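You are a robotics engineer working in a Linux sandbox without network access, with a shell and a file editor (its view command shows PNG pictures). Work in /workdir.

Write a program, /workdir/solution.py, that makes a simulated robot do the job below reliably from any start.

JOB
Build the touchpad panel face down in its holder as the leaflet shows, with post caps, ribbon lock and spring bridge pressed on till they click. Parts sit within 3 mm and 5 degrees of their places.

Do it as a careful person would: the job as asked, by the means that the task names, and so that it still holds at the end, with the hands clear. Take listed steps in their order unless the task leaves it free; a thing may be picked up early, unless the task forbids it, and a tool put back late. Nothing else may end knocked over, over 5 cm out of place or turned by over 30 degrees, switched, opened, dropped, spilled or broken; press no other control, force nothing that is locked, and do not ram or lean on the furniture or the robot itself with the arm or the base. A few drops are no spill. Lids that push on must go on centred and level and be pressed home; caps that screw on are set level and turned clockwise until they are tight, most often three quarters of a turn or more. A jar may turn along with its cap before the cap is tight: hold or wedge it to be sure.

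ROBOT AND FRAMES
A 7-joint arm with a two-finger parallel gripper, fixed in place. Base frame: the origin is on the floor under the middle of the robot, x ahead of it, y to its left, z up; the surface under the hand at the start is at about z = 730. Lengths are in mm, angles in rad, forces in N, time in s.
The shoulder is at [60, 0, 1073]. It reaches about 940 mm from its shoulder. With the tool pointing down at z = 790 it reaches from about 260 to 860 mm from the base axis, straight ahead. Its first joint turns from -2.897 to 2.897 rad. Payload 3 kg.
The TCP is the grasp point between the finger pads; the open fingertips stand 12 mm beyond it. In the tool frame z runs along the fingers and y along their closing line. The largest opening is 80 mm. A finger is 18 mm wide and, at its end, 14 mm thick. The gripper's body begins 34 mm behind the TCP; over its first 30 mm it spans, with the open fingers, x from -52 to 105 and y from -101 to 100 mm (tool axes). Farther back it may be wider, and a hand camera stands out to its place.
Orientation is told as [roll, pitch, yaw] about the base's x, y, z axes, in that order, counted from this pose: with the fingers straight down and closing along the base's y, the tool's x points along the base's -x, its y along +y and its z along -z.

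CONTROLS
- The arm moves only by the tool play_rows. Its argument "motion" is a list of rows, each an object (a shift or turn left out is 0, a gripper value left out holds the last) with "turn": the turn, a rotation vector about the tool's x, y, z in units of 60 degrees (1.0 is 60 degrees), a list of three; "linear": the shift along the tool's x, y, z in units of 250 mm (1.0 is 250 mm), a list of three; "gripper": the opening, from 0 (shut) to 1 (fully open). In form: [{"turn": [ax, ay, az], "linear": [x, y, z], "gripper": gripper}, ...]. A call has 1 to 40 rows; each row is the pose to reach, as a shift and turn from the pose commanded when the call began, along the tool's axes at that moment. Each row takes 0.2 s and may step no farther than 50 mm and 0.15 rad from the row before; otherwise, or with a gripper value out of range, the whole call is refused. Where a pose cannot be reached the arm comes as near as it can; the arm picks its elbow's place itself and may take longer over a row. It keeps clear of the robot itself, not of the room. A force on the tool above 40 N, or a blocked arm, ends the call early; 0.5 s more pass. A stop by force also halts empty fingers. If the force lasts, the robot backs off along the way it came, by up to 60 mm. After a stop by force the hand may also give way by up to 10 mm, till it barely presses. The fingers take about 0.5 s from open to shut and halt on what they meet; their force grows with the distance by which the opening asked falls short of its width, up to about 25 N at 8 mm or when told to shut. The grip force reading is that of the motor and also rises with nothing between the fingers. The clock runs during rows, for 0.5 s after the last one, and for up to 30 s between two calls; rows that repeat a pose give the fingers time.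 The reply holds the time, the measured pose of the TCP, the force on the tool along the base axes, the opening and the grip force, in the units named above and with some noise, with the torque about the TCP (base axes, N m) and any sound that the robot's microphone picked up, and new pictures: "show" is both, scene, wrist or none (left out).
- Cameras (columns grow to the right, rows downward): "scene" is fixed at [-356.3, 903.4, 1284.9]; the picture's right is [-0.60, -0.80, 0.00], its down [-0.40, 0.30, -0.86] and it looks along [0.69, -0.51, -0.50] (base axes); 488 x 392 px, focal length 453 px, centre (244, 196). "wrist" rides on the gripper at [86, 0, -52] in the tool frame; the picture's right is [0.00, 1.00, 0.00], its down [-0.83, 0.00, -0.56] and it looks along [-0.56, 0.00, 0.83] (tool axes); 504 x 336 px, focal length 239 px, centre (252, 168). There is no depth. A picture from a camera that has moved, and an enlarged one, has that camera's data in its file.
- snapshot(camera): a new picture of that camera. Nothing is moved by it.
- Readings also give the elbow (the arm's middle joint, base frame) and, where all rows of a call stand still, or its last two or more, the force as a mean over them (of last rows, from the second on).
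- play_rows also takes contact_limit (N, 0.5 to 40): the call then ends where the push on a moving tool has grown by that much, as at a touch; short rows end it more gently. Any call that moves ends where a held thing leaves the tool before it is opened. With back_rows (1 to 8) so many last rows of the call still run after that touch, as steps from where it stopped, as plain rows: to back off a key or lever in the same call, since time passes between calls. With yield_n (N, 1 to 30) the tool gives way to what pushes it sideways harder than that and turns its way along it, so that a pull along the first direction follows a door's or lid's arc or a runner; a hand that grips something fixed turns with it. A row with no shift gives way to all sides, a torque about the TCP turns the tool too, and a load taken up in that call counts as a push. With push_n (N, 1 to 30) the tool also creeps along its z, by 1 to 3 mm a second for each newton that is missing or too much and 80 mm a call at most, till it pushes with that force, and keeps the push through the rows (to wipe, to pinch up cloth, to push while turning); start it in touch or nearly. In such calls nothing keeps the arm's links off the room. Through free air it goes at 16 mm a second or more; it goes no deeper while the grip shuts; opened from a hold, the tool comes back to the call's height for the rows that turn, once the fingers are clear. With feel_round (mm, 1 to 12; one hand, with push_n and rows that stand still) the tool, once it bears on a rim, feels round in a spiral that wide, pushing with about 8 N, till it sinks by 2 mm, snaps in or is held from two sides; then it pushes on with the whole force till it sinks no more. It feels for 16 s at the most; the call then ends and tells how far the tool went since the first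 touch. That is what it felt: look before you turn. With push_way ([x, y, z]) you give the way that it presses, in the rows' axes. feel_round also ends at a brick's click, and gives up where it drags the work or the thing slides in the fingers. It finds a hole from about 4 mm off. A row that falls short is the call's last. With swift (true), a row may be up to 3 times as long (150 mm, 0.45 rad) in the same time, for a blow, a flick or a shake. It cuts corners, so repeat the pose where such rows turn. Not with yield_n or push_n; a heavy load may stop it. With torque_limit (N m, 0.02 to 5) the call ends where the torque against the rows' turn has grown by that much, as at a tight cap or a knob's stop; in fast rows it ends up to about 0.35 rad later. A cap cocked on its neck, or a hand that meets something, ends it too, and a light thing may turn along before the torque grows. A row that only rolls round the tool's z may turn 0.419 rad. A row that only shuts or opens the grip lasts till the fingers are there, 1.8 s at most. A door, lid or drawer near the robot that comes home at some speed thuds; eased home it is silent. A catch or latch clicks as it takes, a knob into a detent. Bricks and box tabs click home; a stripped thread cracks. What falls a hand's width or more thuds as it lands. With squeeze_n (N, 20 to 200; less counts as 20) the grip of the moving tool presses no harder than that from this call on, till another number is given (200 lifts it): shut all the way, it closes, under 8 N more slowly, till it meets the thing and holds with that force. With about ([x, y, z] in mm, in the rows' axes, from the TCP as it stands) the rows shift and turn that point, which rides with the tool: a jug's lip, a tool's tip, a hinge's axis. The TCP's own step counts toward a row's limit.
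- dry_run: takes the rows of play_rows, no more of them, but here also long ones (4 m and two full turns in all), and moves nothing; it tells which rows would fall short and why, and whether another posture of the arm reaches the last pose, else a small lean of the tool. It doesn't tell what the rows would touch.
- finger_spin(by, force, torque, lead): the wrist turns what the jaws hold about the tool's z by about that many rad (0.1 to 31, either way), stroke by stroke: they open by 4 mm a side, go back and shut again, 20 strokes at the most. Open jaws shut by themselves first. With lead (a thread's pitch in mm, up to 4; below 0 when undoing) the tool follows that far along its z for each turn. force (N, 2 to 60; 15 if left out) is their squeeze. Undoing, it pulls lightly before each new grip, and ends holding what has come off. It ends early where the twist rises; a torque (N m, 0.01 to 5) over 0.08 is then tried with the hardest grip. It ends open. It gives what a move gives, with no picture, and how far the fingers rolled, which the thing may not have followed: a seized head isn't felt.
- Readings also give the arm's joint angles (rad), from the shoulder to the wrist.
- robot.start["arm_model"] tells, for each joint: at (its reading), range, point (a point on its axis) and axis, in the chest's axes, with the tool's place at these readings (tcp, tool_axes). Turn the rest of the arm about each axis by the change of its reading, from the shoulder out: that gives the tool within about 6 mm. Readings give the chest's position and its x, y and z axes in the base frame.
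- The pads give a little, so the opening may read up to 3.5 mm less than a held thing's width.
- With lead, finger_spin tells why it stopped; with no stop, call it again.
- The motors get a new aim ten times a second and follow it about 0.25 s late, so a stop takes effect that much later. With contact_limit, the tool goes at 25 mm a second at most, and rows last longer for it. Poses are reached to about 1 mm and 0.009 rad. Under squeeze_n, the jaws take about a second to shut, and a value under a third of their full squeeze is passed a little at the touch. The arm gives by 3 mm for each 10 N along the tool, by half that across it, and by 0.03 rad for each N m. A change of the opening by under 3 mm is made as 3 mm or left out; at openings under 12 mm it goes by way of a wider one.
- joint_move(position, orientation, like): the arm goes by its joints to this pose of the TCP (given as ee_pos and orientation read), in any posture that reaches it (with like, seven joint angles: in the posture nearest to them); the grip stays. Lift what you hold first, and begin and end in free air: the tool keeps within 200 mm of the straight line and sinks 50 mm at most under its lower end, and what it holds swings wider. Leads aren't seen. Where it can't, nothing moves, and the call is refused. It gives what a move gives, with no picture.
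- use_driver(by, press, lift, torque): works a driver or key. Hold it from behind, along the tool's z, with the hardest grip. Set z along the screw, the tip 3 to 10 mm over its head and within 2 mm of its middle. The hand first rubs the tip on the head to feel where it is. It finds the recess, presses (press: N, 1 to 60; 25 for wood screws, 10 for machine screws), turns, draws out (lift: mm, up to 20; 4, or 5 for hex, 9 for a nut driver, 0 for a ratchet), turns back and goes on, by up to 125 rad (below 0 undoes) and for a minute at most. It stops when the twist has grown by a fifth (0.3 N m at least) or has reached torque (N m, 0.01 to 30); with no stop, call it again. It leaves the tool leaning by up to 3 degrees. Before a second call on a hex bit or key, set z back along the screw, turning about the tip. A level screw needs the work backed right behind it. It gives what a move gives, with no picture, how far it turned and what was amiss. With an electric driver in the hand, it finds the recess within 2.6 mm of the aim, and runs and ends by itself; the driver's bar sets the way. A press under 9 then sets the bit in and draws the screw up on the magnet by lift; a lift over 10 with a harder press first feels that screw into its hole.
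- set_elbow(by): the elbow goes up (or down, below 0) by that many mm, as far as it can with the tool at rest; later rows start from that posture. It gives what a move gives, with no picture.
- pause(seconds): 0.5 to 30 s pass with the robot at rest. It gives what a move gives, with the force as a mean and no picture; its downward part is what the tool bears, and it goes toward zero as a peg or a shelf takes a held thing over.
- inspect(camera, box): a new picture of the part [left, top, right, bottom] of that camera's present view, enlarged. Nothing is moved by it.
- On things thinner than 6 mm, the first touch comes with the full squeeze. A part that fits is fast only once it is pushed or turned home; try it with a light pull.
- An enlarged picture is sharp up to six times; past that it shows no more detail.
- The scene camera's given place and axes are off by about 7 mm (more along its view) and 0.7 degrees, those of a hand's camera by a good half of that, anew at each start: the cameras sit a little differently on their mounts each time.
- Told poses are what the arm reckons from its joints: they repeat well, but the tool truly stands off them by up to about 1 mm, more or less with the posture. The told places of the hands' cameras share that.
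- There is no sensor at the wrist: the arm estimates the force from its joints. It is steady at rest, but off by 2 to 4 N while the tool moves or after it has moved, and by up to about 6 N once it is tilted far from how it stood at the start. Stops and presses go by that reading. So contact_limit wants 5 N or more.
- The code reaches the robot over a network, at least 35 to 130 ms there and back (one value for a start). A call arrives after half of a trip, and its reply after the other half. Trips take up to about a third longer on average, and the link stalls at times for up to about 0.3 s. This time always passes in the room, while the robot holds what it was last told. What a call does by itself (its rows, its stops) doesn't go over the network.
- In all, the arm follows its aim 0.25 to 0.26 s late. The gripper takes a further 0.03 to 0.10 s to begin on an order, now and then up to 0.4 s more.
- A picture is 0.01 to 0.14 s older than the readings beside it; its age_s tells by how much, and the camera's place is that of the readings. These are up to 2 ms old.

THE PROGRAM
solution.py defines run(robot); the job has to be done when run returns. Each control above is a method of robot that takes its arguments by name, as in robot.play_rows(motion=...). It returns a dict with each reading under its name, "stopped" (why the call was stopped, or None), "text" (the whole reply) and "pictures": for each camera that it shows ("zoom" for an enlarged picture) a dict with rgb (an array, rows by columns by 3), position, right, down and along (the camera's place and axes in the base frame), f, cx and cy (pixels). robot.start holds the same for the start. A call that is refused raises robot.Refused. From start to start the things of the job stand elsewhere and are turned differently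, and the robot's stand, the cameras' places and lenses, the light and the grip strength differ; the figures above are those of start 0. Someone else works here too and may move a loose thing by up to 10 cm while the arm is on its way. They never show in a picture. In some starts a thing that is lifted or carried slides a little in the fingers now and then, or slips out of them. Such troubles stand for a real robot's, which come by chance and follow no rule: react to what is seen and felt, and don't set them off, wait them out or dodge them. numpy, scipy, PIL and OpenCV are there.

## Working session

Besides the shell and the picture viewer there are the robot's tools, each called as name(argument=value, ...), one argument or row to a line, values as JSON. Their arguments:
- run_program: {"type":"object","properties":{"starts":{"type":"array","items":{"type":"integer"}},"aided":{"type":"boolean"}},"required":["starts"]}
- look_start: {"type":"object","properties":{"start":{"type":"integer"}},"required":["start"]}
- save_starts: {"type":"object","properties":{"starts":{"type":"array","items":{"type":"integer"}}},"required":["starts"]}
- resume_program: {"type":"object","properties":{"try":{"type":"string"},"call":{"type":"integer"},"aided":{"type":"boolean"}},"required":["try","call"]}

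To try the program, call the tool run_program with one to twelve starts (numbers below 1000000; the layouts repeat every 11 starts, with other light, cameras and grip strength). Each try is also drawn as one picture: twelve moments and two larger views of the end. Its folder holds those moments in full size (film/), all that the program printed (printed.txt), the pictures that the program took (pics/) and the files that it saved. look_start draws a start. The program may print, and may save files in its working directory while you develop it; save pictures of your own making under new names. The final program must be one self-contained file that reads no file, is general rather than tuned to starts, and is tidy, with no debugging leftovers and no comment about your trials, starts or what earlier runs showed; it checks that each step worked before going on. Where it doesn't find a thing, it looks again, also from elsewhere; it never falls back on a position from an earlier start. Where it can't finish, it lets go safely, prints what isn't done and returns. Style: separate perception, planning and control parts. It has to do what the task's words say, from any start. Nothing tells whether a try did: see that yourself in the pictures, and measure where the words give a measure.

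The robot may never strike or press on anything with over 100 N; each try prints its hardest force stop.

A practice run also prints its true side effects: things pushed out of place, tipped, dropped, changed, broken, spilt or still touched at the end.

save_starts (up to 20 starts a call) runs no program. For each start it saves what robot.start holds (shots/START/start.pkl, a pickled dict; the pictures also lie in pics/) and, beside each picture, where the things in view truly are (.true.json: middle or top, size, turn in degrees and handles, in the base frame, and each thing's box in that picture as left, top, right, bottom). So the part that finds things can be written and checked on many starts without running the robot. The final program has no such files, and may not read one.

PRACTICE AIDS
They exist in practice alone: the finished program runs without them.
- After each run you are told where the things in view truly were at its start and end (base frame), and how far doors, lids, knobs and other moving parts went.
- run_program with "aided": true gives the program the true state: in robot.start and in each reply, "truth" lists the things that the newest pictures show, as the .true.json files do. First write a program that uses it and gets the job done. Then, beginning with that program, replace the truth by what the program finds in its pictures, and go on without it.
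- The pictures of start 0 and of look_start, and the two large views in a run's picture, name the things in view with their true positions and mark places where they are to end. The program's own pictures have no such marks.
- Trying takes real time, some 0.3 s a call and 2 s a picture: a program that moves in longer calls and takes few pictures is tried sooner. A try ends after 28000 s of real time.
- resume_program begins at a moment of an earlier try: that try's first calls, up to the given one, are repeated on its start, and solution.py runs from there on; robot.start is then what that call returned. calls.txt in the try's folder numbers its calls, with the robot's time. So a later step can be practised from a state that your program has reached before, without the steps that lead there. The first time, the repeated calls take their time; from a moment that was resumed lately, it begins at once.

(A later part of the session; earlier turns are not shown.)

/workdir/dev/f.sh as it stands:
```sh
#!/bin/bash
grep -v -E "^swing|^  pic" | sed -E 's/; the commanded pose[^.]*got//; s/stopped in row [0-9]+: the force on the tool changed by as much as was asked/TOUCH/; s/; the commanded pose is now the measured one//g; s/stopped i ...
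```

run_program(
  starts=[91,92,93,94,95,96,97,98,99,100,101],
  aided=true,
)

```text
start 91: the program ran to its end; ended at 853 s after 434 calls; force stops 0; side effects: none; picture: runs/028_start91/film.png
truly, at the start (base frame, mm): display lens middle [35.0, 533.0, 737.0], turned 175.0 degrees; touchpad middle [618.0, 279.0, 745.0], turned -52.0 degrees; backing plate middle [259.0, 791.0, 736.0], turned 61.0 degrees; circuit board middle [179.0, 594.0, 742.0], turned 130.0 degrees; grey spacer middle [325.0, 297.0, 738.0], turned -162.0 degrees; grey spacer middle [357.0, 732.0, 738.0], turned 72.0 degrees; grey spacer middle [309.0, 391.0, 738.0], turned -51.0 degrees; grey spacer middle [347.0, 327.0, 738.0], turned 116.0 degrees; door button middle [695.0, 104.0, 742.0], turned -131.0 degrees; button spring middle [729.0, 217.0, 738.0], turned 92.0 degrees; post cap middle [521.0, 484.0, 736.0], turned 104.0 degrees; post cap middle [445.0, 138.0, 736.0], turned 138.0 degrees; post cap middle [455.0, 573.0, 736.0], turned -37.0 degrees; post cap middle [449.0, 243.0, 736.0], turned -129.0 degrees; ribbon lock middle [262.0, 316.0, 737.0], turned 126.0 degrees; spring bridge middle [555.0, 222.0, 743.0], turned 46.0 degrees
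truly, at the end (base frame, mm): touchpad middle [406.0, 449.0, 752.0], turned -45.0 degrees; backing plate middle [394.0, 461.0, 750.0], turned -45.0 degrees; circuit board middle [394.0, 461.0, 773.0], turned -45.0 degrees; grey spacer middle [304.0, 490.0, 753.0], turned -67.0 degrees; door button middle [695.0, 104.0, 742.0], turned -131.0 degrees; post cap middle [487.0, 568.0, 737.0], turned -10.0 degrees; post cap middle [445.0, 138.0, 736.0], turned 138.0 degrees; post cap middle [304.0, 490.0, 770.0], turned -7.0 degrees; post cap middle [449.0, 243.0, 736.0], turned -129.0 degrees; ribbon lock middle [262.0, 316.0, 737.0], turned 126.0 degrees; spring bridge middle [555.0, 222.0, 743.0], turned 46.0 degrees; leaflet middle [633.0, 619.0, 863.0], turned -48.0 degrees; panel frame middle [420.0, 435.0, 753.0], turned -45.0 degrees; beeper carton middle [438.0, 954.0, 747.0], turned -53.0 degrees
Trouble: the grey spacer slipped out of the fingers.
Trouble: the grey spacer slipped out of the fingers.
Trouble: the post cap slipped out of the fingers.
Trouble: there is no room to set down the post cap.
Trouble: there is no room to set down the post cap.
Trouble: there is no room to set down the post cap.
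Trouble: there is no room to set down the post cap.
Trouble: there is no room to set down the post cap.
Trouble: there is no room to set down the post cap.
Trouble: there is no room to set down the post cap.
Stopped: the post cap could not be fitted. Not fitted: post cap, post cap, post cap, ribbon lock, door button, button spring, spring bridge.

start 92: the program ran to its end; ended at 1188 s after 705 calls; force stops 1, the hardest at 49 N; side effects: none; picture: runs/028_start92/film.png
truly, at the start (base frame, mm): display lens middle [82.0, 639.0, 737.0], turned -140.0 degrees; touchpad middle [790.0, 368.0, 745.0], turned 46.0 degrees; backing plate middle [322.0, 819.0, 736.0], turned 70.0 degrees; circuit board middle [257.0, 525.0, 742.0], turned -121.0 degrees; grey spacer middle [664.0, 499.0, 738.0], turned -90.0 degrees; grey spacer middle [411.0, 695.0, 738.0], turned 91.0 degrees; grey spacer middle [402.0, 436.0, 738.0], turned 145.0 degrees; grey spacer middle [422.0, 379.0, 738.0], turned 175.0 degrees; door button middle [549.0, 209.0, 742.0], turned -142.0 degrees; post cap middle [675.0, 261.0, 736.0], turned -158.0 degrees; post cap middle [600.0, 245.0, 736.0], turned -114.0 degrees; post cap middle [515.0, 637.0, 736.0], turned -47.0 degrees; ribbon lock middle [442.0, 255.0, 737.0], turned -150.0 degrees; spring bridge middle [769.0, 217.0, 743.0], turned 25.0 degrees; blue plug middle [92.0, 747.0, 736.0], turned -45.0 degrees; blue plug middle [61.0, 778.0, 736.0], turned -45.0 degrees
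truly, at the end (base frame, mm): display lens middle [458.0, 538.0, 743.0], turned 135.0 degrees; backing plate middle [501.0, 496.0, 750.0], turned -45.0 degrees; circuit board middle [502.0, 496.0, 773.0], turned -45.0 degrees; grey spacer middle [531.0, 405.0, 753.0], turned 72.0 degrees; grey spacer middle [411.0, 525.0, 753.0], turned 148.0 degrees; grey spacer middle [472.0, 586.0, 753.0], turned -5.0 degrees; door button middle [597.0, 400.0, 748.0], turned -45.0 degrees; post cap middle [531.0, 405.0, 770.0], turned -145.0 degrees; post cap middle [471.0, 586.0, 770.0], turned 111.0 degrees; post cap middle [411.0, 525.0, 770.0], turned -27.0 degrees; post cap middle [592.0, 466.0, 770.0], turned 155.0 degrees; ribbon lock middle [546.0, 452.0, 770.0], turned 135.0 degrees; spring bridge middle [597.0, 400.0, 765.0], turned -45.0 degrees; panel frame middle [527.0, 470.0, 753.0], turned -45.0 degrees; leaflet middle [675.0, 698.0, 863.0], turned -48.0 degrees
Trouble: the grey spacer slipped out of the fingers.
Trouble: the post cap slipped out of the fingers.
Trouble: the door button slipped out of the fingers.
Trouble: there is no room to set down the door button.
Trouble: the door button could not be gripped.
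Trouble: the door button could not be gripped.
Trouble: the spring bridge slipped out of the fingers.
The touchpad panel is built.

start 93: the program ran to its end; ended at 1469 s after 894 calls; force stops 0; side effects: none; picture: runs/028_start93/film.png
truly, at the start (base frame, mm): display lens middle [389.0, 677.0, 737.0], turned -50.0 degrees; touchpad middle [689.0, 320.0, 745.0], turned -25.0 degrees; backing plate middle [305.0, 829.0, 736.0], turned 90.0 degrees; circuit board middle [202.0, 552.0, 742.0], turned -27.0 degrees; grey spacer middle [360.0, 420.0, 738.0], turned 22.0 degrees; grey spacer middle [401.0, 372.0, 738.0], turned 110.0 degrees; grey spacer middle [623.0, 258.0, 738.0], turned -140.0 degrees; grey spacer middle [497.0, 306.0, 738.0], turned 125.0 degrees; door button middle [824.0, 219.0, 742.0], turned 114.0 degrees; button spring middle [671.0, 145.0, 738.0], turned 97.0 degrees; post cap middle [553.0, 308.0, 736.0], turned -105.0 degrees; post cap middle [437.0, 422.0, 736.0], turned 27.0 degrees; post cap middle [510.0, 616.0, 736.0], turned -39.0 degrees; post cap middle [326.0, 388.0, 736.0], turned -11.0 degrees; ribbon lock middle [605.0, 541.0, 737.0], turned -156.0 degrees; spring bridge middle [547.0, 223.0, 743.0], turned -124.0 degrees
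truly, at the end (base frame, mm): backing plate middle [466.0, 531.0, 750.0], turned -45.0 degrees; circuit board middle [466.0, 531.0, 773.0], turned -45.0 degrees; grey spacer middle [376.0, 560.0, 753.0], turned 8.0 degrees; grey spacer middle [557.0, 501.0, 753.0], turned 110.0 degrees; grey spacer middle [496.0, 440.0, 753.0], turned 140.0 degrees; door button middle [561.0, 435.0, 748.0], turned 135.0 degrees; button spring middle [561.0, 436.0, 759.0], turned 126.0 degrees; post cap middle [557.0, 501.0, 770.0], turned 178.0 degrees; post cap middle [436.0, 621.0, 770.0], turned 27.0 degrees; post cap middle [376.0, 560.0, 770.0], turned -25.0 degrees; post cap middle [496.0, 440.0, 770.0], turned 102.0 degrees; ribbon lock middle [510.0, 487.0, 770.0], turned 135.0 degrees; spring bridge middle [562.0, 435.0, 765.0], turned -45.0 degrees; panel frame middle [492.0, 505.0, 753.0], turned -45.0 degrees; leaflet middle [689.0, 655.0, 863.0], turned -48.0 degrees
Trouble: the touchpad slipped out of the fingers.
Trouble: the display lens slipped out of the fingers.
Trouble: the grey spacer slipped out of the fingers.
Trouble: the grey spacer slipped out of the fingers.
Trouble: the circuit board slipped out of the fingers.
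Trouble: the post cap slipped out of the fingers.
Trouble: the post cap slipped out of the fingers.
Trouble: the ribbon lock slipped out of the fingers.
Trouble: the door button slipped out of the fingers.
The touchpad panel is built.

start 94: the program ran to its end; ended at 1214 s after 570 calls; force stops 0; side effects: none; picture: runs/028_start94/film.png
truly, at the start (base frame, mm): display lens middle [333.0, 573.0, 737.0], turned -5.0 degrees; touchpad middle [641.0, 178.0, 745.0], turned -132.0 degrees; backing plate middle [238.0, 684.0, 736.0], turned 69.0 degrees; circuit board middle [80.0, 473.0, 742.0], turned 125.0 degrees; grey spacer middle [406.0, 532.0, 738.0], turned -61.0 degrees; grey spacer middle [182.0, 349.0, 738.0], turned -89.0 degrees; grey spacer middle [280.0, 228.0, 738.0], turned 75.0 degrees; grey spacer middle [324.0, 248.0, 738.0], turned 26.0 degrees; door button middle [528.0, 197.0, 742.0], turned 128.0 degrees; post cap middle [502.0, -23.0, 736.0], turned 32.0 degrees; post cap middle [555.0, -12.0, 736.0], turned -20.0 degrees; post cap middle [320.0, 311.0, 736.0], turned -157.0 degrees; post cap middle [482.0, 36.0, 736.0], turned 27.0 degrees; ribbon lock middle [822.0, 294.0, 737.0], turned 123.0 degrees; spring bridge middle [731.0, 0.0, 743.0], turned 92.0 degrees; blue plug middle [-14.0, 640.0, 736.0], turned -45.0 degrees
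truly, at the end (base frame, mm): 
Trouble: the display lens slipped out of the fingers.
Trouble: the display lens slipped out of the fingers.
Trouble: there is no room to set down the display lens.
Trouble: the fallen display lens could not be stood up.
Trouble: there is no room to set down the display lens.
Trouble: there is no room to set down the display lens.
Trouble: there is no room to set down the display lens.
Trouble: the display lens slipped out of the fingers.
Stopped: the display lens could not be fitted. Not fitted: display lens, backing plate, grey spacer, grey spacer, grey spacer, grey spacer, circuit board, post cap, post cap, post cap, post cap, ribbon lock, door button, button spring, spring bridge.

start 95: the program ran to its end; ended at 1293 s after 819 calls; force stops 0; side effects: none; picture: runs/028_start95/film.png
truly, at the start (base frame, mm): display lens middle [116.0, 657.0, 737.0], turned 57.0 degrees; touchpad middle [650.0, 213.0, 745.0], turned -144.0 degrees; backing plate middle [318.0, 804.0, 736.0], turned -17.0 degrees; circuit board middle [233.0, 570.0, 742.0], turned 53.0 degrees; grey spacer middle [117.0, 585.0, 738.0], turned -66.0 degrees; grey spacer middle [581.0, 643.0, 738.0], turned 50.0 degrees; grey spacer middle [436.0, 398.0, 738.0], turned -152.0 degrees; grey spacer middle [504.0, 649.0, 738.0], turned 9.0 degrees; door button middle [594.0, 309.0, 742.0], turned 124.0 degrees; button spring middle [286.0, 478.0, 738.0], turned 100.0 degrees; post cap middle [390.0, 370.0, 736.0], turned -137.0 degrees; post cap middle [639.0, 531.0, 736.0], turned 67.0 degrees; post cap middle [757.0, 208.0, 736.0], turned -155.0 degrees; post cap middle [746.0, 496.0, 736.0], turned -124.0 degrees; ribbon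 lock middle [378.0, 321.0, 737.0], turned 8.0 degrees; spring bridge middle [752.0, 91.0, 743.0], turned -158.0 degrees
truly, at the end (base frame, mm): display lens middle [423.0, 573.0, 743.0], turned -45.0 degrees; backing plate middle [465.0, 531.0, 750.0], turned -44.0 degrees; circuit board middle [465.0, 531.0, 773.0], turned -45.0 degrees; grey spacer middle [495.0, 441.0, 753.0], turned -111.0 degrees; grey spacer middle [556.0, 502.0, 753.0], turned 149.0 degrees; grey spacer middle [434.0, 622.0, 753.0], turned -46.0 degrees; grey spacer middle [374.0, 560.0, 753.0], turned -20.0 degrees; door button middle [561.0, 436.0, 748.0], turned 135.0 degrees; button spring middle [562.0, 435.0, 759.0], turned -176.0 degrees; post cap middle [435.0, 621.0, 770.0], turned -137.0 degrees; post cap middle [374.0, 560.0, 770.0], turned 69.0 degrees; post cap middle [495.0, 440.0, 770.0], turned -111.0 degrees; post cap middle [556.0, 501.0, 770.0], turned -77.0 degrees; ribbon lock middle [509.0, 488.0, 770.0], turned -46.0 degrees; spring bridge middle [561.0, 436.0, 765.0], turned -45.0 degrees; panel frame middle [491.0, 505.0, 753.0], turned -45.0 degrees
Trouble: the touchpad slipped out of the fingers.
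Trouble: the display lens slipped out of the fingers.
Trouble: the backing plate slipped out of the fingers.
Trouble: the grey spacer slipped out of the fingers.
Trouble: the grey spacer slipped out of the fingers.
Trouble: the grey spacer slipped out of the fingers.
Trouble: the post cap slipped out of the fingers.
Trouble: the door button slipped out of the fingers.
Trouble: the button spring slipped out of the fingers.
The touchpad panel is built.

start 96: the program ran to its end; ended at 1521 s after 1441 calls; force stops 0; side effects: none; picture: runs/028_start96/film.png
truly, at the start (base frame, mm): display lens middle [462.0, 497.0, 737.0], turned 158.0 degrees; touchpad middle [648.0, -140.0, 745.0], turned 161.0 degrees; backing plate middle [663.0, 396.0, 736.0], turned -170.0 degrees; circuit board middle [483.0, 345.0, 742.0], turned -86.0 degrees; grey spacer middle [455.0, -118.0, 738.0], turned -112.0 degrees; grey spacer middle [476.0, -178.0, 738.0], turned -133.0 degrees; grey spacer middle [439.0, 113.0, 738.0], turned 57.0 degrees; grey spacer middle [482.0, -6.0, 738.0], turned 120.0 degrees; door button middle [543.0, -130.0, 742.0], turned 170.0 degrees; button spring middle [777.0, 44.0, 738.0], turned -52.0 degrees; post cap middle [525.0, 15.0, 736.0], turned 66.0 degrees; post cap middle [483.0, -211.0, 736.0], turned 89.0 degrees; post cap middle [545.0, 101.0, 736.0], turned -120.0 degrees; post cap middle [776.0, 133.0, 736.0], turned -79.0 degrees; ribbon lock middle [508.0, 152.0, 737.0], turned 172.0 degrees; spring bridge middle [637.0, -268.0, 743.0], turned -71.0 degrees
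truly, at the end (base frame, mm): display lens middle [654.0, 207.0, 743.0], turned 90.0 degrees; touchpad middle [655.0, 130.0, 752.0], turned -90.0 degrees; backing plate middle [655.0, 146.0, 750.0], turned -90.0 degrees; circuit board middle [655.0, 147.0, 773.0], turned -90.0 degrees; grey spacer middle [612.0, 61.0, 753.0], turned -100.0 degrees; grey spacer middle [698.0, 232.0, 753.0], turned 41.0 degrees; grey spacer middle [612.0, 231.0, 753.0], turned 166.0 degrees; door button middle [543.0, -130.0, 742.0], turned 170.0 degrees; button spring middle [773.0, -20.0, 738.0], turned -61.0 degrees; post cap middle [612.0, 62.0, 770.0], turned 68.0 degrees; post cap middle [532.0, -148.0, 751.0], turned 119.0 degrees; post cap middle [612.0, 232.0, 770.0], turned -136.0 degrees; post cap middle [698.0, 232.0, 770.0], turned -94.0 degrees; ribbon lock middle [508.0, 152.0, 737.0], turned 172.0 degrees; spring bridge middle [637.0, -268.0, 743.0], turned -71.0 degrees; panel frame middle [655.0, 111.0, 753.0], turned -90.0 degrees
Trouble: the grey spacer slipped out of the fingers.
Trouble: the grey spacer slipped out of the fingers.
Trouble: the post cap slipped out of the fingers.
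Trouble: the post cap slipped out of the fingers.
Trouble: no post cap was found.
Trouble: no post cap was found.
Trouble: no post cap was found.
Trouble: no post cap was found.
Trouble: no post cap was found.
Trouble: no post cap was found.
Trouble: no post cap was found.
Stopped: the post cap could not be fitted. Not fitted: post cap, ribbon lock, door button, button spring, spring bridge.

start 97: the program ran to its end; ended at 1109 s after 688 calls; force stops 1, the hardest at 40 N; side effects: none; picture: runs/028_start97/film.png
truly, at the start (base frame, mm): display lens middle [11.0, 614.0, 737.0], turned -17.0 degrees; touchpad middle [672.0, 293.0, 745.0], turned 163.0 degrees; backing plate middle [257.0, 766.0, 736.0], turned 51.0 degrees; circuit board middle [164.0, 562.0, 742.0], turned 141.0 degrees; grey spacer middle [114.0, 481.0, 738.0], turned 175.0 degrees; grey spacer middle [417.0, 229.0, 738.0], turned -21.0 degrees; grey spacer middle [133.0, 429.0, 738.0], turned 105.0 degrees; grey spacer middle [571.0, 209.0, 738.0], turned -120.0 degrees; door button middle [559.0, 473.0, 742.0], turned 97.0 degrees; button spring middle [344.0, 217.0, 738.0], turned 120.0 degrees; post cap middle [511.0, 262.0, 736.0], turned -64.0 degrees; post cap middle [382.0, 310.0, 736.0], turned 127.0 degrees; post cap middle [236.0, 381.0, 736.0], turned -178.0 degrees; post cap middle [571.0, 127.0, 736.0], turned 58.0 degrees; ribbon lock middle [526.0, 92.0, 737.0], turned -1.0 degrees; spring bridge middle [718.0, 101.0, 743.0], turned -166.0 degrees
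truly, at the end (base frame, mm): display lens middle [352.0, 502.0, 743.0], turned -44.0 degrees; backing plate middle [395.0, 460.0, 750.0], turned -45.0 degrees; circuit board middle [394.0, 461.0, 773.0], turned -45.0 degrees; grey spacer middle [424.0, 370.0, 753.0], turned 129.0 degrees; grey spacer middle [304.0, 489.0, 753.0], turned 84.0 degrees; grey spacer middle [365.0, 550.0, 753.0], turned 72.0 degrees; grey spacer middle [485.0, 431.0, 753.0], turned -90.0 degrees; door button middle [491.0, 365.0, 748.0], turned 135.0 degrees; button spring middle [491.0, 365.0, 759.0], turned 134.0 degrees; post cap middle [424.0, 369.0, 770.0], turned 14.0 degrees; post cap middle [304.0, 489.0, 770.0], turned 155.0 degrees; post cap middle [364.0, 550.0, 770.0], turned 162.0 degrees; post cap middle [485.0, 430.0, 770.0], turned 110.0 degrees; ribbon lock middle [438.0, 417.0, 770.0], turned -45.0 degrees; spring bridge middle [490.0, 365.0, 765.0], turned -45.0 degrees; panel frame middle [420.0, 434.0, 753.0], turned -45.0 degrees
Trouble: the touchpad slipped out of the fingers.
Trouble: the touchpad could not be gripped.
Trouble: the display lens does not go into its place.
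Trouble: the backing plate slipped out of the fingers.
Trouble: the post cap slipped out of the fingers.
Trouble: the post cap slipped out of the fingers.
Trouble: the ribbon lock slipped out of the fingers.
Trouble: the door button slipped out of the fingers.
Trouble: the button spring slipped out of the fingers.
The touchpad panel is built.

start 98: the program ran to its end; ended at 1301 s after 708 calls; force stops 0; side effects: none; picture: runs/028_start98/film.png
truly, at the start (base frame, mm): display lens middle [-13.0, 567.0, 737.0], turned -116.0 degrees; touchpad middle [568.0, 212.0, 745.0], turned -128.0 degrees; backing plate middle [327.0, 717.0, 736.0], turned 5.0 degrees; circuit board middle [195.0, 532.0, 742.0], turned 123.0 degrees; grey spacer middle [493.0, 529.0, 738.0], turned 150.0 degrees; grey spacer middle [268.0, 374.0, 738.0], turned -92.0 degrees; grey spacer middle [351.0, 269.0, 738.0], turned 103.0 degrees; grey spacer middle [549.0, 469.0, 738.0], turned -67.0 degrees; door button middle [744.0, 140.0, 742.0], turned -130.0 degrees; post cap middle [443.0, 566.0, 736.0], turned -97.0 degrees; post cap middle [386.0, 250.0, 736.0], turned -96.0 degrees; post cap middle [579.0, 73.0, 736.0], turned 7.0 degrees; ribbon lock middle [672.0, 264.0, 737.0], turned -109.0 degrees; spring bridge middle [644.0, 38.0, 743.0], turned -81.0 degrees; panel frame middle [455.0, 399.0, 753.0], turned -45.0 degrees
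truly, at the end (base frame, mm): backing plate middle [430.0, 424.0, 750.0], turned -45.0 degrees; circuit board middle [431.0, 423.0, 773.0], turned -45.0 degrees; grey spacer middle [521.0, 394.0, 753.0], turned -157.0 degrees; grey spacer middle [461.0, 333.0, 753.0], turned -69.0 degrees; door button middle [526.0, 328.0, 748.0], turned -45.0 degrees; button spring middle [526.0, 329.0, 759.0], turned -3.0 degrees; post cap middle [340.0, 453.0, 770.0], turned -80.0 degrees; post cap middle [400.0, 514.0, 770.0], turned -97.0 degrees; post cap middle [521.0, 394.0, 770.0], turned 77.0 degrees; post cap middle [460.0, 333.0, 770.0], turned -102.0 degrees; ribbon lock middle [474.0, 380.0, 770.0], turned -46.0 degrees; spring bridge middle [526.0, 328.0, 765.0], turned -45.0 degrees; panel frame middle [456.0, 398.0, 753.0], turned -45.0 degrees; leaflet middle [700.0, 515.0, 863.0], turned -44.0 degrees
Trouble: the display lens slipped out of the fingers.
Trouble: the display lens slipped out of the fingers.
Trouble: the backing plate slipped out of the fingers.
Trouble: the grey spacer slipped out of the fingers.
Trouble: the grey spacer slipped out of the fingers.
Trouble: the circuit board slipped out of the fingers.
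Trouble: the ribbon lock slipped out of the fingers.
Trouble: the ribbon lock could not be gripped.
The touchpad panel is built.

start 99: the program ran to its end; ended at 1369 s after 859 calls; force stops 0; side effects: none; picture: runs/028_start99/film.png
truly, at the start (base frame, mm): display lens middle [241.0, 592.0, 737.0], turned 75.0 degrees; touchpad middle [641.0, 350.0, 745.0], turned -137.0 degrees; backing plate middle [283.0, 810.0, 736.0], turned -48.0 degrees; circuit board middle [96.0, 582.0, 742.0], turned 134.0 degrees; grey spacer middle [234.0, 349.0, 738.0], turned 11.0 degrees; grey spacer middle [174.0, 639.0, 738.0], turned 27.0 degrees; grey spacer middle [533.0, 219.0, 738.0], turned -106.0 degrees; grey spacer middle [178.0, 465.0, 738.0], turned -37.0 degrees; door button middle [730.0, 271.0, 742.0], turned -16.0 degrees; button spring middle [379.0, 309.0, 738.0], turned 77.0 degrees; post cap middle [625.0, 245.0, 736.0], turned -14.0 degrees; post cap middle [537.0, 120.0, 736.0], turned -29.0 degrees; post cap middle [276.0, 414.0, 736.0], turned -27.0 degrees; post cap middle [331.0, 239.0, 736.0], turned 96.0 degrees; ribbon lock middle [275.0, 327.0, 737.0], turned -74.0 degrees; spring bridge middle [652.0, 155.0, 743.0], turned -136.0 degrees
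truly, at the end (base frame, mm): backing plate middle [395.0, 460.0, 750.0], turned -45.0 degrees; circuit board middle [395.0, 459.0, 773.0], turned -45.0 degrees; grey spacer middle [304.0, 489.0, 753.0], turned -66.0 degrees; grey spacer middle [365.0, 550.0, 753.0], turned 23.0 degrees; door button middle [491.0, 365.0, 748.0], turned -45.0 degrees; post cap middle [425.0, 369.0, 770.0], turned 16.0 degrees; post cap middle [485.0, 430.0, 770.0], turned -17.0 degrees; post cap middle [304.0, 489.0, 770.0], turned -42.0 degrees; post cap middle [365.0, 550.0, 770.0], turned 97.0 degrees; ribbon lock middle [440.0, 415.0, 770.0], turned -44.0 degrees; spring bridge middle [491.0, 364.0, 765.0], turned -45.0 degrees; panel frame middle [420.0, 434.0, 753.0], turned -45.0 degrees; leaflet middle [690.0, 588.0, 863.0], turned -49.0 degrees
Trouble: the touchpad slipped out of the fingers.
Trouble: the display lens slipped out of the fingers.
Trouble: the grey spacer slipped out of the fingers.
Trouble: the grey spacer slipped out of the fingers.
Trouble: the post cap slipped out of the fingers.
Trouble: the post cap slipped out of the fingers.
Trouble: the post cap cannot be reached.
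Trouble: the post cap could not be gripped.
Trouble: the ribbon lock slipped out of the fingers.
Trouble: the door button slipped out of the fingers.
Trouble: the spring bridge slipped out of the fingers.
The touchpad panel is built.

start 100: the program ran to its end; ended at 776 s after 379 calls; force stops 0; side effects: none; picture: runs/028_start100/film.png
truly, at the start (base frame, mm): display lens middle [214.0, 591.0, 737.0], turned 73.0 degrees; touchpad middle [709.0, 273.0, 745.0], turned 166.0 degrees; backing plate middle [301.0, 727.0, 736.0], turned 83.0 degrees; circuit board middle [249.0, 387.0, 742.0], turned -60.0 degrees; grey spacer middle [424.0, 122.0, 738.0], turned 34.0 degrees; grey spacer middle [286.0, 510.0, 738.0], turned -55.0 degrees; grey spacer middle [600.0, 474.0, 738.0], turned 86.0 degrees; grey spacer middle [457.0, 194.0, 738.0], turned -81.0 degrees; door button middle [832.0, 178.0, 742.0], turned 145.0 degrees; post cap middle [363.0, 259.0, 736.0], turned 156.0 degrees; post cap middle [634.0, -60.0, 736.0], turned -157.0 degrees; post cap middle [444.0, 252.0, 736.0], turned 24.0 degrees; post cap middle [556.0, 418.0, 736.0], turned 138.0 degrees; ribbon lock middle [689.0, 22.0, 737.0], turned -45.0 degrees; spring bridge middle [608.0, 163.0, 743.0], turned 93.0 degrees; panel frame middle [491.0, 363.0, 753.0], turned -45.0 degrees
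truly, at the end (base frame, mm): touchpad middle [478.0, 377.0, 752.0], turned -45.0 degrees; backing plate middle [466.0, 390.0, 750.0], turned -45.0 degrees; circuit board middle [466.0, 389.0, 773.0], turned -45.0 degrees; grey spacer middle [437.0, 479.0, 753.0], turned 21.0 degrees; grey spacer middle [376.0, 419.0, 753.0], turned 85.0 degrees; grey spacer middle [496.0, 298.0, 753.0], turned -66.0 degrees; door button middle [832.0, 178.0, 742.0], turned 145.0 degrees; post cap middle [436.0, 479.0, 770.0], turned 157.0 degrees; post cap middle [634.0, -60.0, 736.0], turned -157.0 degrees; post cap middle [419.0, 266.0, 737.0], turned -73.0 degrees; post cap middle [376.0, 419.0, 770.0], turned 138.0 degrees; ribbon lock middle [689.0, 22.0, 737.0], turned -45.0 degrees; spring bridge middle [608.0, 163.0, 743.0], turned 93.0 degrees; panel frame middle [492.0, 364.0, 753.0], turned -45.0 degrees; leaflet middle [706.0, 562.0, 863.0], turned -44.0 degrees
Trouble: the grey spacer slipped out of the fingers.
Trouble: the post cap slipped out of the fingers.
Trouble: there is no room to set down the post cap.
Trouble: there is no room to set down the post cap.
Trouble: there is no room to set down the post cap.
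Trouble: there is no room to set down the post cap.
Trouble: there is no room to set down the post cap.
Trouble: there is no room to set down the post cap.
Trouble: there is no room to set down the post cap.
Stopped: the post cap could not be fitted. Not fitted: post cap, post cap, ribbon lock, door button, button spring, spring bridge.

start 101: the program ran to its end; ended at 1139 s after 690 calls; force stops 0; side effects: none; picture: runs/028_start101/film.png
truly, at the start (base frame, mm): display lens middle [550.0, 605.0, 737.0], turned -160.0 degrees; touchpad middle [739.0, -159.0, 745.0], turned 172.0 degrees; backing plate middle [691.0, 537.0, 736.0], turned -175.0 degrees; circuit board middle [477.0, 422.0, 742.0], turned 107.0 degrees; grey spacer middle [460.0, 551.0, 738.0], turned -138.0 degrees; grey spacer middle [469.0, 42.0, 738.0], turned 122.0 degrees; grey spacer middle [460.0, -85.0, 738.0], turned -66.0 degrees; grey spacer middle [630.0, 410.0, 738.0], turned 153.0 degrees; door button middle [666.0, -33.0, 742.0], turned -68.0 degrees; button spring middle [409.0, -216.0, 738.0], turned -32.0 degrees; post cap middle [537.0, -87.0, 736.0], turned 42.0 degrees; post cap middle [571.0, -117.0, 736.0], turned -95.0 degrees; post cap middle [601.0, -217.0, 736.0], turned -52.0 degrees; post cap middle [484.0, -16.0, 736.0], turned -154.0 degrees; ribbon lock middle [611.0, -103.0, 737.0], turned -179.0 degrees; spring bridge middle [387.0, -85.0, 743.0], turned 8.0 degrees
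truly, at the end (base frame, mm): display lens middle [604.0, 256.0, 743.0], turned 90.0 degrees; backing plate middle [604.0, 196.0, 750.0], turned -90.0 degrees; circuit board middle [604.0, 195.0, 773.0], turned -90.0 degrees; grey spacer middle [561.0, 280.0, 753.0], turned 9.0 degrees; grey spacer middle [647.0, 281.0, 753.0], turned -118.0 degrees; door button middle [604.0, 60.0, 748.0], turned -90.0 degrees; button spring middle [604.0, 60.0, 759.0], turned 61.0 degrees; post cap middle [647.0, 280.0, 770.0], turned 59.0 degrees; post cap middle [561.0, 110.0, 770.0], turned -1.0 degrees; post cap middle [647.0, 110.0, 770.0], turned -114.0 degrees; post cap middle [561.0, 280.0, 770.0], turned -154.0 degrees; ribbon lock middle [604.0, 133.0, 770.0], turned -89.0 degrees; spring bridge middle [604.0, 60.0, 765.0], turned 90.0 degrees; panel frame middle [604.0, 159.0, 753.0], turned -90.0 degrees; leaflet middle [888.0, 160.0, 863.0], turned -90.0 degrees
Trouble: the grey spacer slipped out of the fingers.
Trouble: the grey spacer slipped out of the fingers.
Trouble: the grey spacer slipped out of the fingers.
Trouble: the post cap slipped out of the fingers.
Trouble: the post cap slipped out of the fingers.
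Trouble: the button spring slipped out of the fingers.
Trouble: the spring bridge slipped out of the fingers.
The touchpad panel is built.
```

```bash
cd /workdir; for s in 91 100; do echo == $s; cat runs/028_start$s/log.txt | dev/f.sh 170 | awk '/INJECT post cap/{f=1} f' | head -32; done
```

```text
== 91
INJECT post cap 0.84 190
DROPPED post cap None [-166.419   24.19    75.444]
FAIL the post cap slipped out of the fingers
combed [[-47.0, 141.0, 1.0], 1.57, 0.64]
identified [-47. 142.   0.] 1.57 0.65 0.8, 159, 0.87, 1.0, 46.0 T0.2 -0.2 0.1 yaw 89 tilt 90
recover [6.02, 0.0, 0.0, 0.0, 0.0, 0.0, 12.0], 1.8 False
FAIL there is no room to set down the post cap
combed [[-46.0, 141.0, 1.0], 1.57, 0.71]
identified [-47. 142.   1.] 1.57 0.61 0.75, 159, 0.87, 1.0, 46.4 T0.4 0.1 -0.3 yaw 89 tilt 90
recover [6.02, 0.0, 0.0, 0.0, 0.0, 0.0, 12.0], 1.7 False
FAIL there is no room to set down the post cap
combed [[-46.0, 141.0, 1.0], 1.57, 0.66]
identified [-47. 142.   1.] 1.57 0.64 0.79, 159, 0.87, 1.0, 46.3 T0.2 0.2 -0.1 yaw 90 tilt 90
recover [6.02, 0.0, 0.0, 0.0, 0.0, 0.0, 12.0], 1.6 False
FAIL there is no room to set down the post cap
combed [[-46.0, 141.0, 1.0], 1.57, 0.65]
identified [-47. 142.   1.] 1.57 0.65 0.8, 159, 0.86, 1.0, 46.3 T0.4 -0.0 -0.1 yaw 90 tilt 90
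recover [6.02, 0.0, 0.0, 0.0, 0.0, 0.0, 12.0], 1.6 False
FAIL there is no room to set down the post cap
combed [[-46.0, 141.0, 1.0], 1.57, 0.69]
identified [-47. 142.   1.] 1.57 0.64 0.79, 159, 0.87, 1.0, 46.3 T0.4 0.0 -0.2 yaw 89 tilt 90
recover [6.02, 0.0, 0.0, 0.0, 0.0, 0.0, 12.0], 1.8 False
FAIL there is no room to set down the post cap
combed [[-46.0, 141.0, 1.0], 1.57, 0.66]
identified [-47. 142.   1.] 1.57 0.64 0.79, 159, 0.86, 1.0, 46.3 T0.3 0.1 -0.2 yaw 90 tilt 90
recover [6.02, 0.0, 0.0, 0.0, 0.0, 0.0, 12.0], 1.6 False
FAIL there is no room to set down the post cap
combed [[-47.0, 141.0, 1.0], 1.57, 0.68]
identified [-47. 142.   1.] 1.57 0.66 0.82, 159, 0.86, 1.0, 46.2 T0.4 -0.2 -0.1 yaw 90 tilt 90
recover [6.02, 0.0, 0.0, 0.0, 0.0, 0.0, 12.0], 1.6 False
FAIL there is no room to set down the post cap
END 852.7
== 100
INJECT post cap 0.74 196
DROPPED post cap None [50.952 17.568 75.9  ]
FAIL the post cap slipped out of the fingers
combed [[19.0, -119.0, 1.0], 1.46, 0.63]
identified [  18. -120.    1.] 1.57 0.69 0.83, 154, 0.92, 1.0, 45.3 T0.4 0.5 0.2 yaw 90 tilt 90
recover [0.0, 0.0, 0.0, 0.0, 0.0, 0.0, 12.0], 0.9 False
FAIL there is no room to set down the post cap
combed [[19.0, -120.0, 1.0], 1.57, 0.81]
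identified [  19. -120.    1.] 1.57 0.7 0.85, 155, 0.91, 1.0, 45.1 T0.1 0.4 0.2 yaw 90 tilt 90
recover [0.0, 0.0, 0.0, 0.0, 0.0, 0.0, 12.0], 0.9 False
FAIL there is no room to set down the post cap
combed [[19.0, -120.0, 1.0], 1.57, 0.77]
identified [  19. -120.    1.] 1.57 0.68 0.82, 155, 0.92, 1.0, 45.4 T0.2 0.7 0.1 yaw 90 tilt 90
recover [0.0, 0.0, 0.0, 0.0, 0.0, 0.0, 12.0], 0.9 False
FAIL there is no room to set down the post cap
combed [[19.0, -121.0, 1.0], 1.57, 0.75]
identified [  18. -120.    1.] 1.57 0.69 0.83, 155, 0.91, 1.0, 45.2 T0.4 0.3 0.2 yaw 90 tilt 90
recover [0.0, 0.0, 0.0, 0.0, 0.0, 0.0, 12.0], 0.9 False
FAIL there is no room to set down the post cap
combed [[19.0, -120.0, 1.0], 1.57, 0.78]
identified [  18. -120.    1.] 1.57 0.7 0.84, 154, 0.91, 1.0, 45.3 T0.3 0.5 0.2 yaw 90 tilt 90
recover [0.0, 0.0, 0.0, 0.0, 0.0, 0.0, 12.0], 0.9 False
FAIL there is no room to set down the post cap
combed [[19.0, -121.0, 1.0], 1.57, 0.78]
identified [  18. -120.    1.] 1.57 0.68 0.82, 155, 0.91, 1.0, 45.3 T0.4 0.4 0.1 yaw 90 tilt 90
recover [0.0, 0.0, 0.0, 0.0, 0.0, 0.0, 12.0], 0.9 False
FAIL there is no room to set down the post cap
combed [[19.0, -121.0, 1.0], 1.57, 0.75]
identified [  18. -120.    1.] 1.57 0.69 0.83, 154, 0.91, 1.0, 45.3 T0.4 0.4 0.2 yaw 90 tilt 90
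recover [0.0, 0.0, 0.0, 0.0, 0.0, 0.0, 12.0], 0.9 False
FAIL there is no room to set down the post cap
END 776.1
```

```bash
cd /workdir; cat runs/028_start94/log.txt | dev/f.sh 170 | awk '/INJECT display/{f=1} f' | grep -v -E "^(soft|stock|again|leaflet)" | head -90; grep FORCESTOP runs/028_*/log.txt; cat dev/k1.py; cat dev/u.py
```

```text
INJECT display lens 0.69 100
DROPPED display lens None [-100.276    2.631   64.474]
FAIL the display lens slipped out of the fingers
placed [-0.0 0.0 0.0|0.000 0.000 -0.000] 0.37 115 1.0 0.53 0 T-37.0 91.0 -6.1 yaw 3 tilt 180
placed [-0.0 0.0 0.0|0.000 0.000 -0.000] 0.32 296 1.0 0.64 0 T-37.0 91.0 -6.1 yaw 3 tilt 180
combed [[-185.0, 37.0, 1.0], 3.14, 0.78]
identified [-186.   39.   -4.] 0.01 0.66 0.9, 296, 0.88, 0.85, 35.2 T-0.3 -0.0 4.7 yaw -0 tilt 180
recover [1.57, 0.0, 0.0, 0.0, 0.0, 0.0, 12.0], 2.1 False
take 142.8 [-0.5 0.3 -0.7|0.002 0.004 0.006] 65.1 29.5 None
set down [0.7 -0.0 3.6|0.005 0.005 -0.004] [-180.   40.   -6.] 0.0
combed [[-180.0, 39.0, 1.0], 3.14, 0.73]
identified [-181.   40.   -4.] 0.01 0.66 0.9, 296, 0.88, 0.85, 29.7 T-0.3 -0.2 5.0 yaw -0 tilt 180
recover [1.57, 0.0, 0.0, 0.0, 0.0, 0.0, 12.0], 2.1 False
take 189.4 [0.6 0.2 -0.3|-0.004 0.005 0.000] 65.1 29.3 None
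set down [-0.5 -0.0 3.9|-0.002 0.006 -0.001] [-180.   40.   -6.] 0.0
combed [[-181.0, 40.0, -2.0], 3.11, 0.7]
identified [-180.   40.   -4.] 0.01 0.68 0.92, 296, 0.87, 0.85, 28.5 T-0.0 -0.4 4.7 yaw -0 tilt 180
recover [1.57, 0.0, 0.0, 0.0, 0.0, 0.0, 12.0], 2.1 False
take 236.6 [0.5 0.7 0.1|-0.000 0.005 -0.001] 65.1 29.0 None
DROPPED display lens stopped in row 3: the held thing left the tool [-179.856   40.271   37.274]
FAIL the display lens slipped out of the fingers
combed [[-178.0, 40.0, 1.0], 3.14, 0.74]
identified [-179.   40.   -4.] 0.01 0.66 0.9, 296, 0.87, 0.85, 27.8 T0.3 0.1 4.9 yaw -1 tilt 180
recover [1.57, 0.0, 0.0, 0.0, 0.0, 0.0, 12.0], 2.1 False
take 276.2 [-0.1 0.3 -0.1|0.001 0.001 0.002] 65.1 29.3 None
set down [0.2 -0.1 2.5|-0.004 -0.003 -0.005] [-180.   40.   -6.] 0.0
combed [[-179.0, 39.0, 1.0], 3.14, 0.75]
identified [-180.   40.   -4.] 0.01 0.66 0.91, 296, 0.87, 0.85, 29.0 T?
recover [1.57, 0.0, 0.0, 0.0, 0.0, 0.0, 12.0], 2.1 False
take 322.1 [-0.9 -0.0 -0.4|0.000 -0.000 0.007] 65.1 29.1 None
set down [-0.1 0.4 3.0|0.004 0.004 -0.002] [-180.   40.   -6.] 0.0
combed [[-179.0, 40.0, 1.0], 3.14, 0.73]
identified [-179.   40.    1.] 3.13 0.65 0.75, 353, 0.85, 1.0, 28.5 T-0.0 0.7 0.3 yaw -1 tilt 180
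recover [0.0, 0.0, 0.0, 0.0, 0.0, 0.0, 12.0], 1.1 False
FAIL there is no room to set down the display lens
combed [[-183.0, 43.0, -9.0], 0.07, 0.71]
identified [-180.   41.   -4.] 0.01 0.68 0.93, 296, 0.87, 0.85, 28.7 T-0.3 0.1 5.0 yaw -0 tilt 180
recover [1.57, 0.0, 0.0, 0.0, 0.0, 0.0, 12.0], 2.1 False
take 413.6 [-0.0 -0.2 0.1|-0.001 0.001 -0.003] 65.1 29.5 None
set down [-0.5 0.0 3.3|-0.005 0.002 0.005] [-180.   40.   -6.] 0.0
combed [[-180.0, 39.0, 1.0], 3.14, 0.72]
identified [-180.   40.   -4.] 0.01 0.65 0.89, 296, 0.87, 0.85, 29.0 T0.3 0.3 4.9 yaw -0 tilt 180
recover [1.57, 0.0, 0.0, 0.0, 0.0, 0.0, 12.0], 2.1 False
take 459.9 [-0.2 0.2 -0.3|0.003 0.002 0.003] 65.1 29.6 None
set down [0.3 -0.1 3.3|0.000 -0.002 -0.006] [-180.   40.   -6.] 0.0
combed [[-180.0, 39.0, 1.0], 3.14, 0.72]
identified [-180.   40.   -4.] 0.01 0.66 0.9, 296, 0.88, 0.85, 29.2 T?
recover [1.57, 0.0, 0.0, 0.0, 0.0, 0.0, 12.0], 2.1 False
take 506.1 [-0.3 0.1 -0.2|0.002 -0.003 -0.002] 65.1 29.3 None
set down [0.3 -0.4 1.9|0.000 -0.001 0.006] [-180.   40.   -6.] 0.0
combed [[-180.0, 39.0, 1.0], 3.14, 0.71]
identified [-181.   40.   -4.] 0.01 0.67 0.91, 296, 0.87, 0.85, 29.6 T-0.1 0.0 4.9 yaw -0 tilt 180
recover [1.57, 0.0, 0.0, 0.0, 0.0, 0.0, 12.0], 2.1 False
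take 553.5 [0.4 0.1 0.0|0.004 0.004 -0.007] 65.1 29.4 None
set down [0.4 -0.1 2.7|-0.000 -0.001 0.001] [-180.   40.   -6.] 0.0
combed [[-180.0, 39.0, 1.0], 3.14, 0.74]
identified [-180.   40.   -4.] 0.01 0.66 0.89, 296, 0.87, 0.85, 29.3 T-0.3 0.2 4.7 yaw -0 tilt 180
recover [1.57, 0.0, 0.0, 0.0, 0.0, 0.0, 12.0], 2.1 False
take 603.1 [0.1 0.7 -0.5|-0.003 -0.002 0.001] 65.1 29.2 None
set down [-0.2 -0.0 3.5|-0.003 0.002 0.001] [-180.   40.   -6.] 0.0
combed [[-180.0, 40.0, 1.0], 3.14, 0.73]
identified [-180.   40.   -4.] 0.01 0.65 0.88, 296, 0.87, 0.85, 28.7 T?
recover [1.57, 0.0, 0.0, 0.0, 0.0, 0.0, 12.0], 2.1 False
take 652.4 [-0.2 0.6 0.0|0.000 -0.000 -0.003] 65.1 29.6 None
set down [0.5 -0.1 3.2|0.002 0.005 -0.003] [-180.   40.   -6.] 0.0
FAIL the fallen display lens could not be stood up
combed [[-180.0, 39.0, 1.0], 3.14, 0.72]
identified [-180.   40.   -4.] 0.01 0.66 0.9, 296, 0.88, 0.85, 29.4 T?
recover [1.57, 0.0, 0.0, 0.0, 0.0, 0.0, 12.0], 2.1 False
take 703.9 [0.7 0.4 -0.2|-0.002 0.003 0.001] 65.1 29.9 None
set down [0.4 -0.1 2.1|-0.000 -0.005 0.000] [-180.   40.   -6.] 0.0
combed [[-180.0, 39.0, 1.0], 3.14, 0.71]
identified [-180.   40.   -4.] 0.01 0.66 0.9, 296, 0.87, 0.85, 28.9 T-0.6 -0.5 4.9 yaw -0 tilt 180
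recover [1.57, 0.0, 0.0, 0.0, 0.0, 0.0, 12.0], 2.1 False
take 754.1 [0.0 0.2 0.5|-0.001 0.001 -0.007] 65.1 29.0 None
set down [-0.2 0.3 2.9|-0.003 -0.003 -0.007] [-180.   40.   -6.] 0.0
combed [[-180.0, 40.0, 1.0], 3.14, 0.73]
identified [-180.   41.   -4.] 0.01 0.66 0.9, 296, 0.87, 0.85, 28.9 T-0.1 0.1 5.0 yaw -0 tilt 180
recover [1.57, 0.0, 0.0, 0.0, 0.0, 0.0, 12.0], 2.1 False
take 804.2 [-0.7 0.1 -0.2|-0.002 0.003 -0.001] 65.1 29.6 None
set down [0.4 0.8 2.8|0.002 0.000 0.001] [-180.   40.   -6.] 0.0
combed [[-180.0, 40.0, 1.0], 3.14, 0.72]
identified [-180.   40.    0.] 3.13 0.66 0.76, 353, 0.86, 1.0, 28.8 T?
recover [0.0, 0.0, 0.0, 0.0, 0.0, 0.0, 12.0], 1.1 False
FAIL there is no room to set down the display lens
combed [[-180.0, 40.0, 1.0], 3.14, 0.75]
identified [-180.   40.    1.] 3.13 0.68 0.78, 353, 0.86, 1.0, 28.9 T?
recover [0.0, 0.0, 0.0, 0.0, 0.0, 0.0, 12.0], 1.1 False
FAIL there is no room to set down the display lens
combed [[-180.0, 40.0, 1.0], 3.14, 0.71]
runs/028_start92/log.txt:FORCESTOP 571.2 stops so far: 1, the hardest at 49 N ['insert', 'ease', 'shift', 'move', 'play'] stopped in row 2: the force on the tool passed its limit at 49 N (the readings a [-3.4 -0.1  2.3]
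runs/028_start97/log.txt:FORCESTOP 707.1 stops so far: 1, the hardest at 40 N ['install', 'recover', 'set_down', 'move', 'play'] stopped in row 12: the force on the tool passed its limit at 40 N (the readings  [ 1.3 -3.6  5. ]
from u import *
st=ld('../shots/0/start.pkl'); K=Kinematics(st)
def world_at(run,i):
    p=pic(run,i); F=frame_of(run); W=World(level_pose(*F[:3,3],yaw_of(F)),(0,0,0))
    l=[l for l in open(glob.glob(f'/workdir/runs/{run}*/log.txt')[0]) if l.startswith('leaflet')][0]; v=logvec(l)
    W.leaflet=W.bench@pose(v[:3],v[3:]); a=re.findall(r'\[ *([-\d.]+) +([-\d.]+) *\]',l); W.seen_low,W.seen_high=np.array(a[-2],float),np.array(a[-1],float)
    return W,Planner(K,W,p.d['mount']),p
if __name__=='__main__':
    W,pl,p=world_at('021_start66',59)
    W.built=[Item(k,W.frame@pose(s)) for k,s in STEPS[:5]]
    kind=SPACER.lies[1]
    it=Item(kind,level_pose(209,423,W.table_z,np.radians(-15))@kind.lie)
    for yaw in (-15,75):
        it=Item(kind,level_pose(209,423,W.table_z,np.radians(yaw))@kind.lie)
        r=pl.tipping(it)
        if r is None: print('none'); continue
        g,place=r; a=it.pose@g.tool; a=shifted(a,3*UP)@pose((0,0,-45)); b=shifted(place@inverse(g.held),35*UP)
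        qa,qb=K.solve(a),K.solve(b); print(six(a),six(b),qa,qb,qa-qb,sep='\n')
        for u_ in np.linspace(0,1,11):
            q=qa+u_*(qb-qa); T=K.forward(q)[0]; print(round(u_,1),T[:3,3].round(),round(pl.clearance(q,11,W.obstacles(),most=60),1))
        q=qb+[-0.05, -0.15, 0.02, 0.46, -0.03, -0.91, -0.01]; print(six(K.forward(q)[0]))
        print([ (six(v).round(1),j) for v,j in pl.route(qa,b,11,W.obstacles(),apply(g.held,kind.shape.skin))])
import sys,glob,pickle,time; sys.path.insert(0,'/workdir/dev')
src=''.join(open(f).read() for f in sorted(glob.glob('/workdir/src/*.py')))
open('/workdir/dev/sol.py','w').write(src)
import sol
sol.dbg=lambda *a:print(*a) if getattr(sol,"V",0) else None
from sol import *
np.set_printoptions(precision=3,suppress=True,linewidth=160)
from scipy.optimize import least_squares
def ld(f): return pickle.load(open(f,'rb'))
def tool_of(ee,o): return pose(ee)@pose(turn=Rotation.from_euler('xyz',o).as_rotvec())@FINGERS_DOWN
def six(T): return np.r_[T[:3,3],turn_of(T)]
def overlay(p,items,sc=1,blockers=()):
    im=cv2.resize(p.rgb[:,:,::-1].copy(),None,fx=sc,fy=sc,interpolation=cv2.INTER_CUBIC)
    for k,(shape,place) in enumerate(items):
        P,_=visible_edges(p,shape,place,blockers,2000)
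        for u in p.project(apply(place,P)):
            cv2.circle(im,(int((u[0]*sc-.5)*16),int((u[1]*sc-.5)*16)),10,[(255,0,255),(0,255,0),(0,255,255),(255,255,0)][k%4],-1,cv2.LINE_AA,4)
    return im
def montage(L,out,nc=3,sc=1):
    h=max(l.shape[0] for l in L); w=max(l.shape[1] for l in L)
    M=np.zeros((h*((len(L)+nc-1)//nc),w*nc,3),np.uint8)
    for i,l in enumerate(L): M[i//nc*h:i//nc*h+l.shape[0],i%nc*w:i%nc*w+l.shape[1]]=l
    if sc!=1: M=cv2.resize(M,None,fx=sc,fy=sc,interpolation=cv2.INTER_AREA)
    cv2.imwrite('/workdir/view/'+out,M)
def label(im,t,y=14):
    im=np.ascontiguousarray(im); cv2.putText(im,str(t),(3,y),0,0.45,(0,0,0),3); cv2.putText(im,str(t),(3,y),0,0.45,(0,255,255),1); return im
def dimfit(make,par,free,pics,poses,prior=(0.3,0.3,0.2,.002,.002,.003),blockers=None,rads=(6,4,3,2,2)):
    """make(par)->Shape (same row count!); each pic has own pose twist with prior; plus a common (x,y,yaw)."""
    par=dict(par); n=len(pics); prior=np.array(prior); x=np.r_[[par[k] for k in free],np.zeros(3+6*n)]; nf=len(free)
    def un(x):
        q=dict(par); q.update(zip(free,x[:nf])); C=level_pose(x[nf],x[nf+1],0,x[nf+2])
        return q,[poses[i]@C@pose(x[nf+3+6*i:nf+6+6*i],x[nf+6+6*i:nf+9+6*i]) for i in range(n)]
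    for rad in rads:
        q,T=un(x); S=make(q); M=[]
        D=[]
        for k in free:
            q2=dict(q); q2[k]+=1e-3; S2=make(q2); D.append((S2.edges[:,:3]-S.edges[:,:3])/1e-3 if S2.edges.shape==S.edges.shape else 0*S.edges[:,:3])
        D=np.array(D); xs=x[:nf].copy()
        for i,p in enumerate(pics):
            P,Tn=visible_edges(p,S,T[i],blockers[i] if blockers else (),3000)
            idx=np.array([np.argmin(((S.edges[:,:6]-np.r_[a,b])**2).sum(1)) for a,b in zip(P,Tn)])
            _,u,nn=edge_frames(p,T[i],P,Tn); o,f=edge_offsets(p,u,nn,rad); M.append((idx[f],(u+nn*o[:,None])[f],nn[f]))
        def res(x):
            q,T=un(x); E=S.edges[:,:3]+np.einsum('k,kni->ni',x[:nf]-xs,D)
            return np.concatenate([((p.project(apply(t,E[m[0]]))-m[1])*m[2]).sum(1) for p,t,m in zip(pics,T,M)]+[(x[nf+3:]/np.tile(prior,n))*0.5,0.1*(x[:nf]-[par[k] for k in free])])
        x=least_squares(res,x,loss='cauchy',f_scale=max(.5,rad/4),x_scale='jac',max_nfev=25).x
    q,T=un(x); print('res',np.median(abs(res(x))).round(2),{k:round(float(q[k]),2) for k in free})
    return q,T
def pic(run,i,mount=None):
    d=ld(glob.glob(f'/workdir/runs/{run}*/d/%03d.pkl'%i)[0]); p=Picture(d['pic'],d['mount'] if mount is None else mount,d['tool'],d['opening']); p.d=d; return p
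def pics(run,tag='',mount=None):
    n=len(glob.glob(f'/workdir/runs/{run}*/d/*.pkl')); o=[]
    for i in range(n):
        d=ld(glob.glob(f'/workdir/runs/{run}*/d/%03d.pkl'%i)[0])
        if tag in d['tag']: p=pic(run,i,mount); p.i=i; o.append(p)
    return o

def nominal(run):
    d=ld(glob.glob(f'/workdir/runs/{run}*/d/000.pkl')[0]); return d['mount']
def survey(s):
    S=ld(f'/workdir/runs/009_start{s}/survey.pkl'); P=[]
    for v in S['views']:
        p=Picture(v['pic'],inverse(v['tool'])@told_camera(v['pic']),v['tool'],80); P.append(p)
    return P,ld('/workdir/dev/truth.pkl')[s%11]
def tpose(t): return level_pose(*t['centre'][:2],t['foot_top_z'][0],np.radians(t['yaw']))
import re
def logvec(l): return np.array([float(x) for x in re.search(r'\[([-\d. ]+)\|([-\d. ]+)\]',l).group(0).strip('[]').replace('|',' ').split()])
def frame_of(run):
    l=[l for l in open(glob.glob(f'/workdir/runs/{run}*/log.txt')[0]) if l.startswith('mount')][0]; v=logvec(l.split('frame')[1]); return pose(v[:3],v[3:])
def calib_mount(run):
    return [p for p in pics(run,'survey')][0].d['mount']
def cal_views(run):
    m=calib_mount(run); P=pics(run,'cal',m); return P
```

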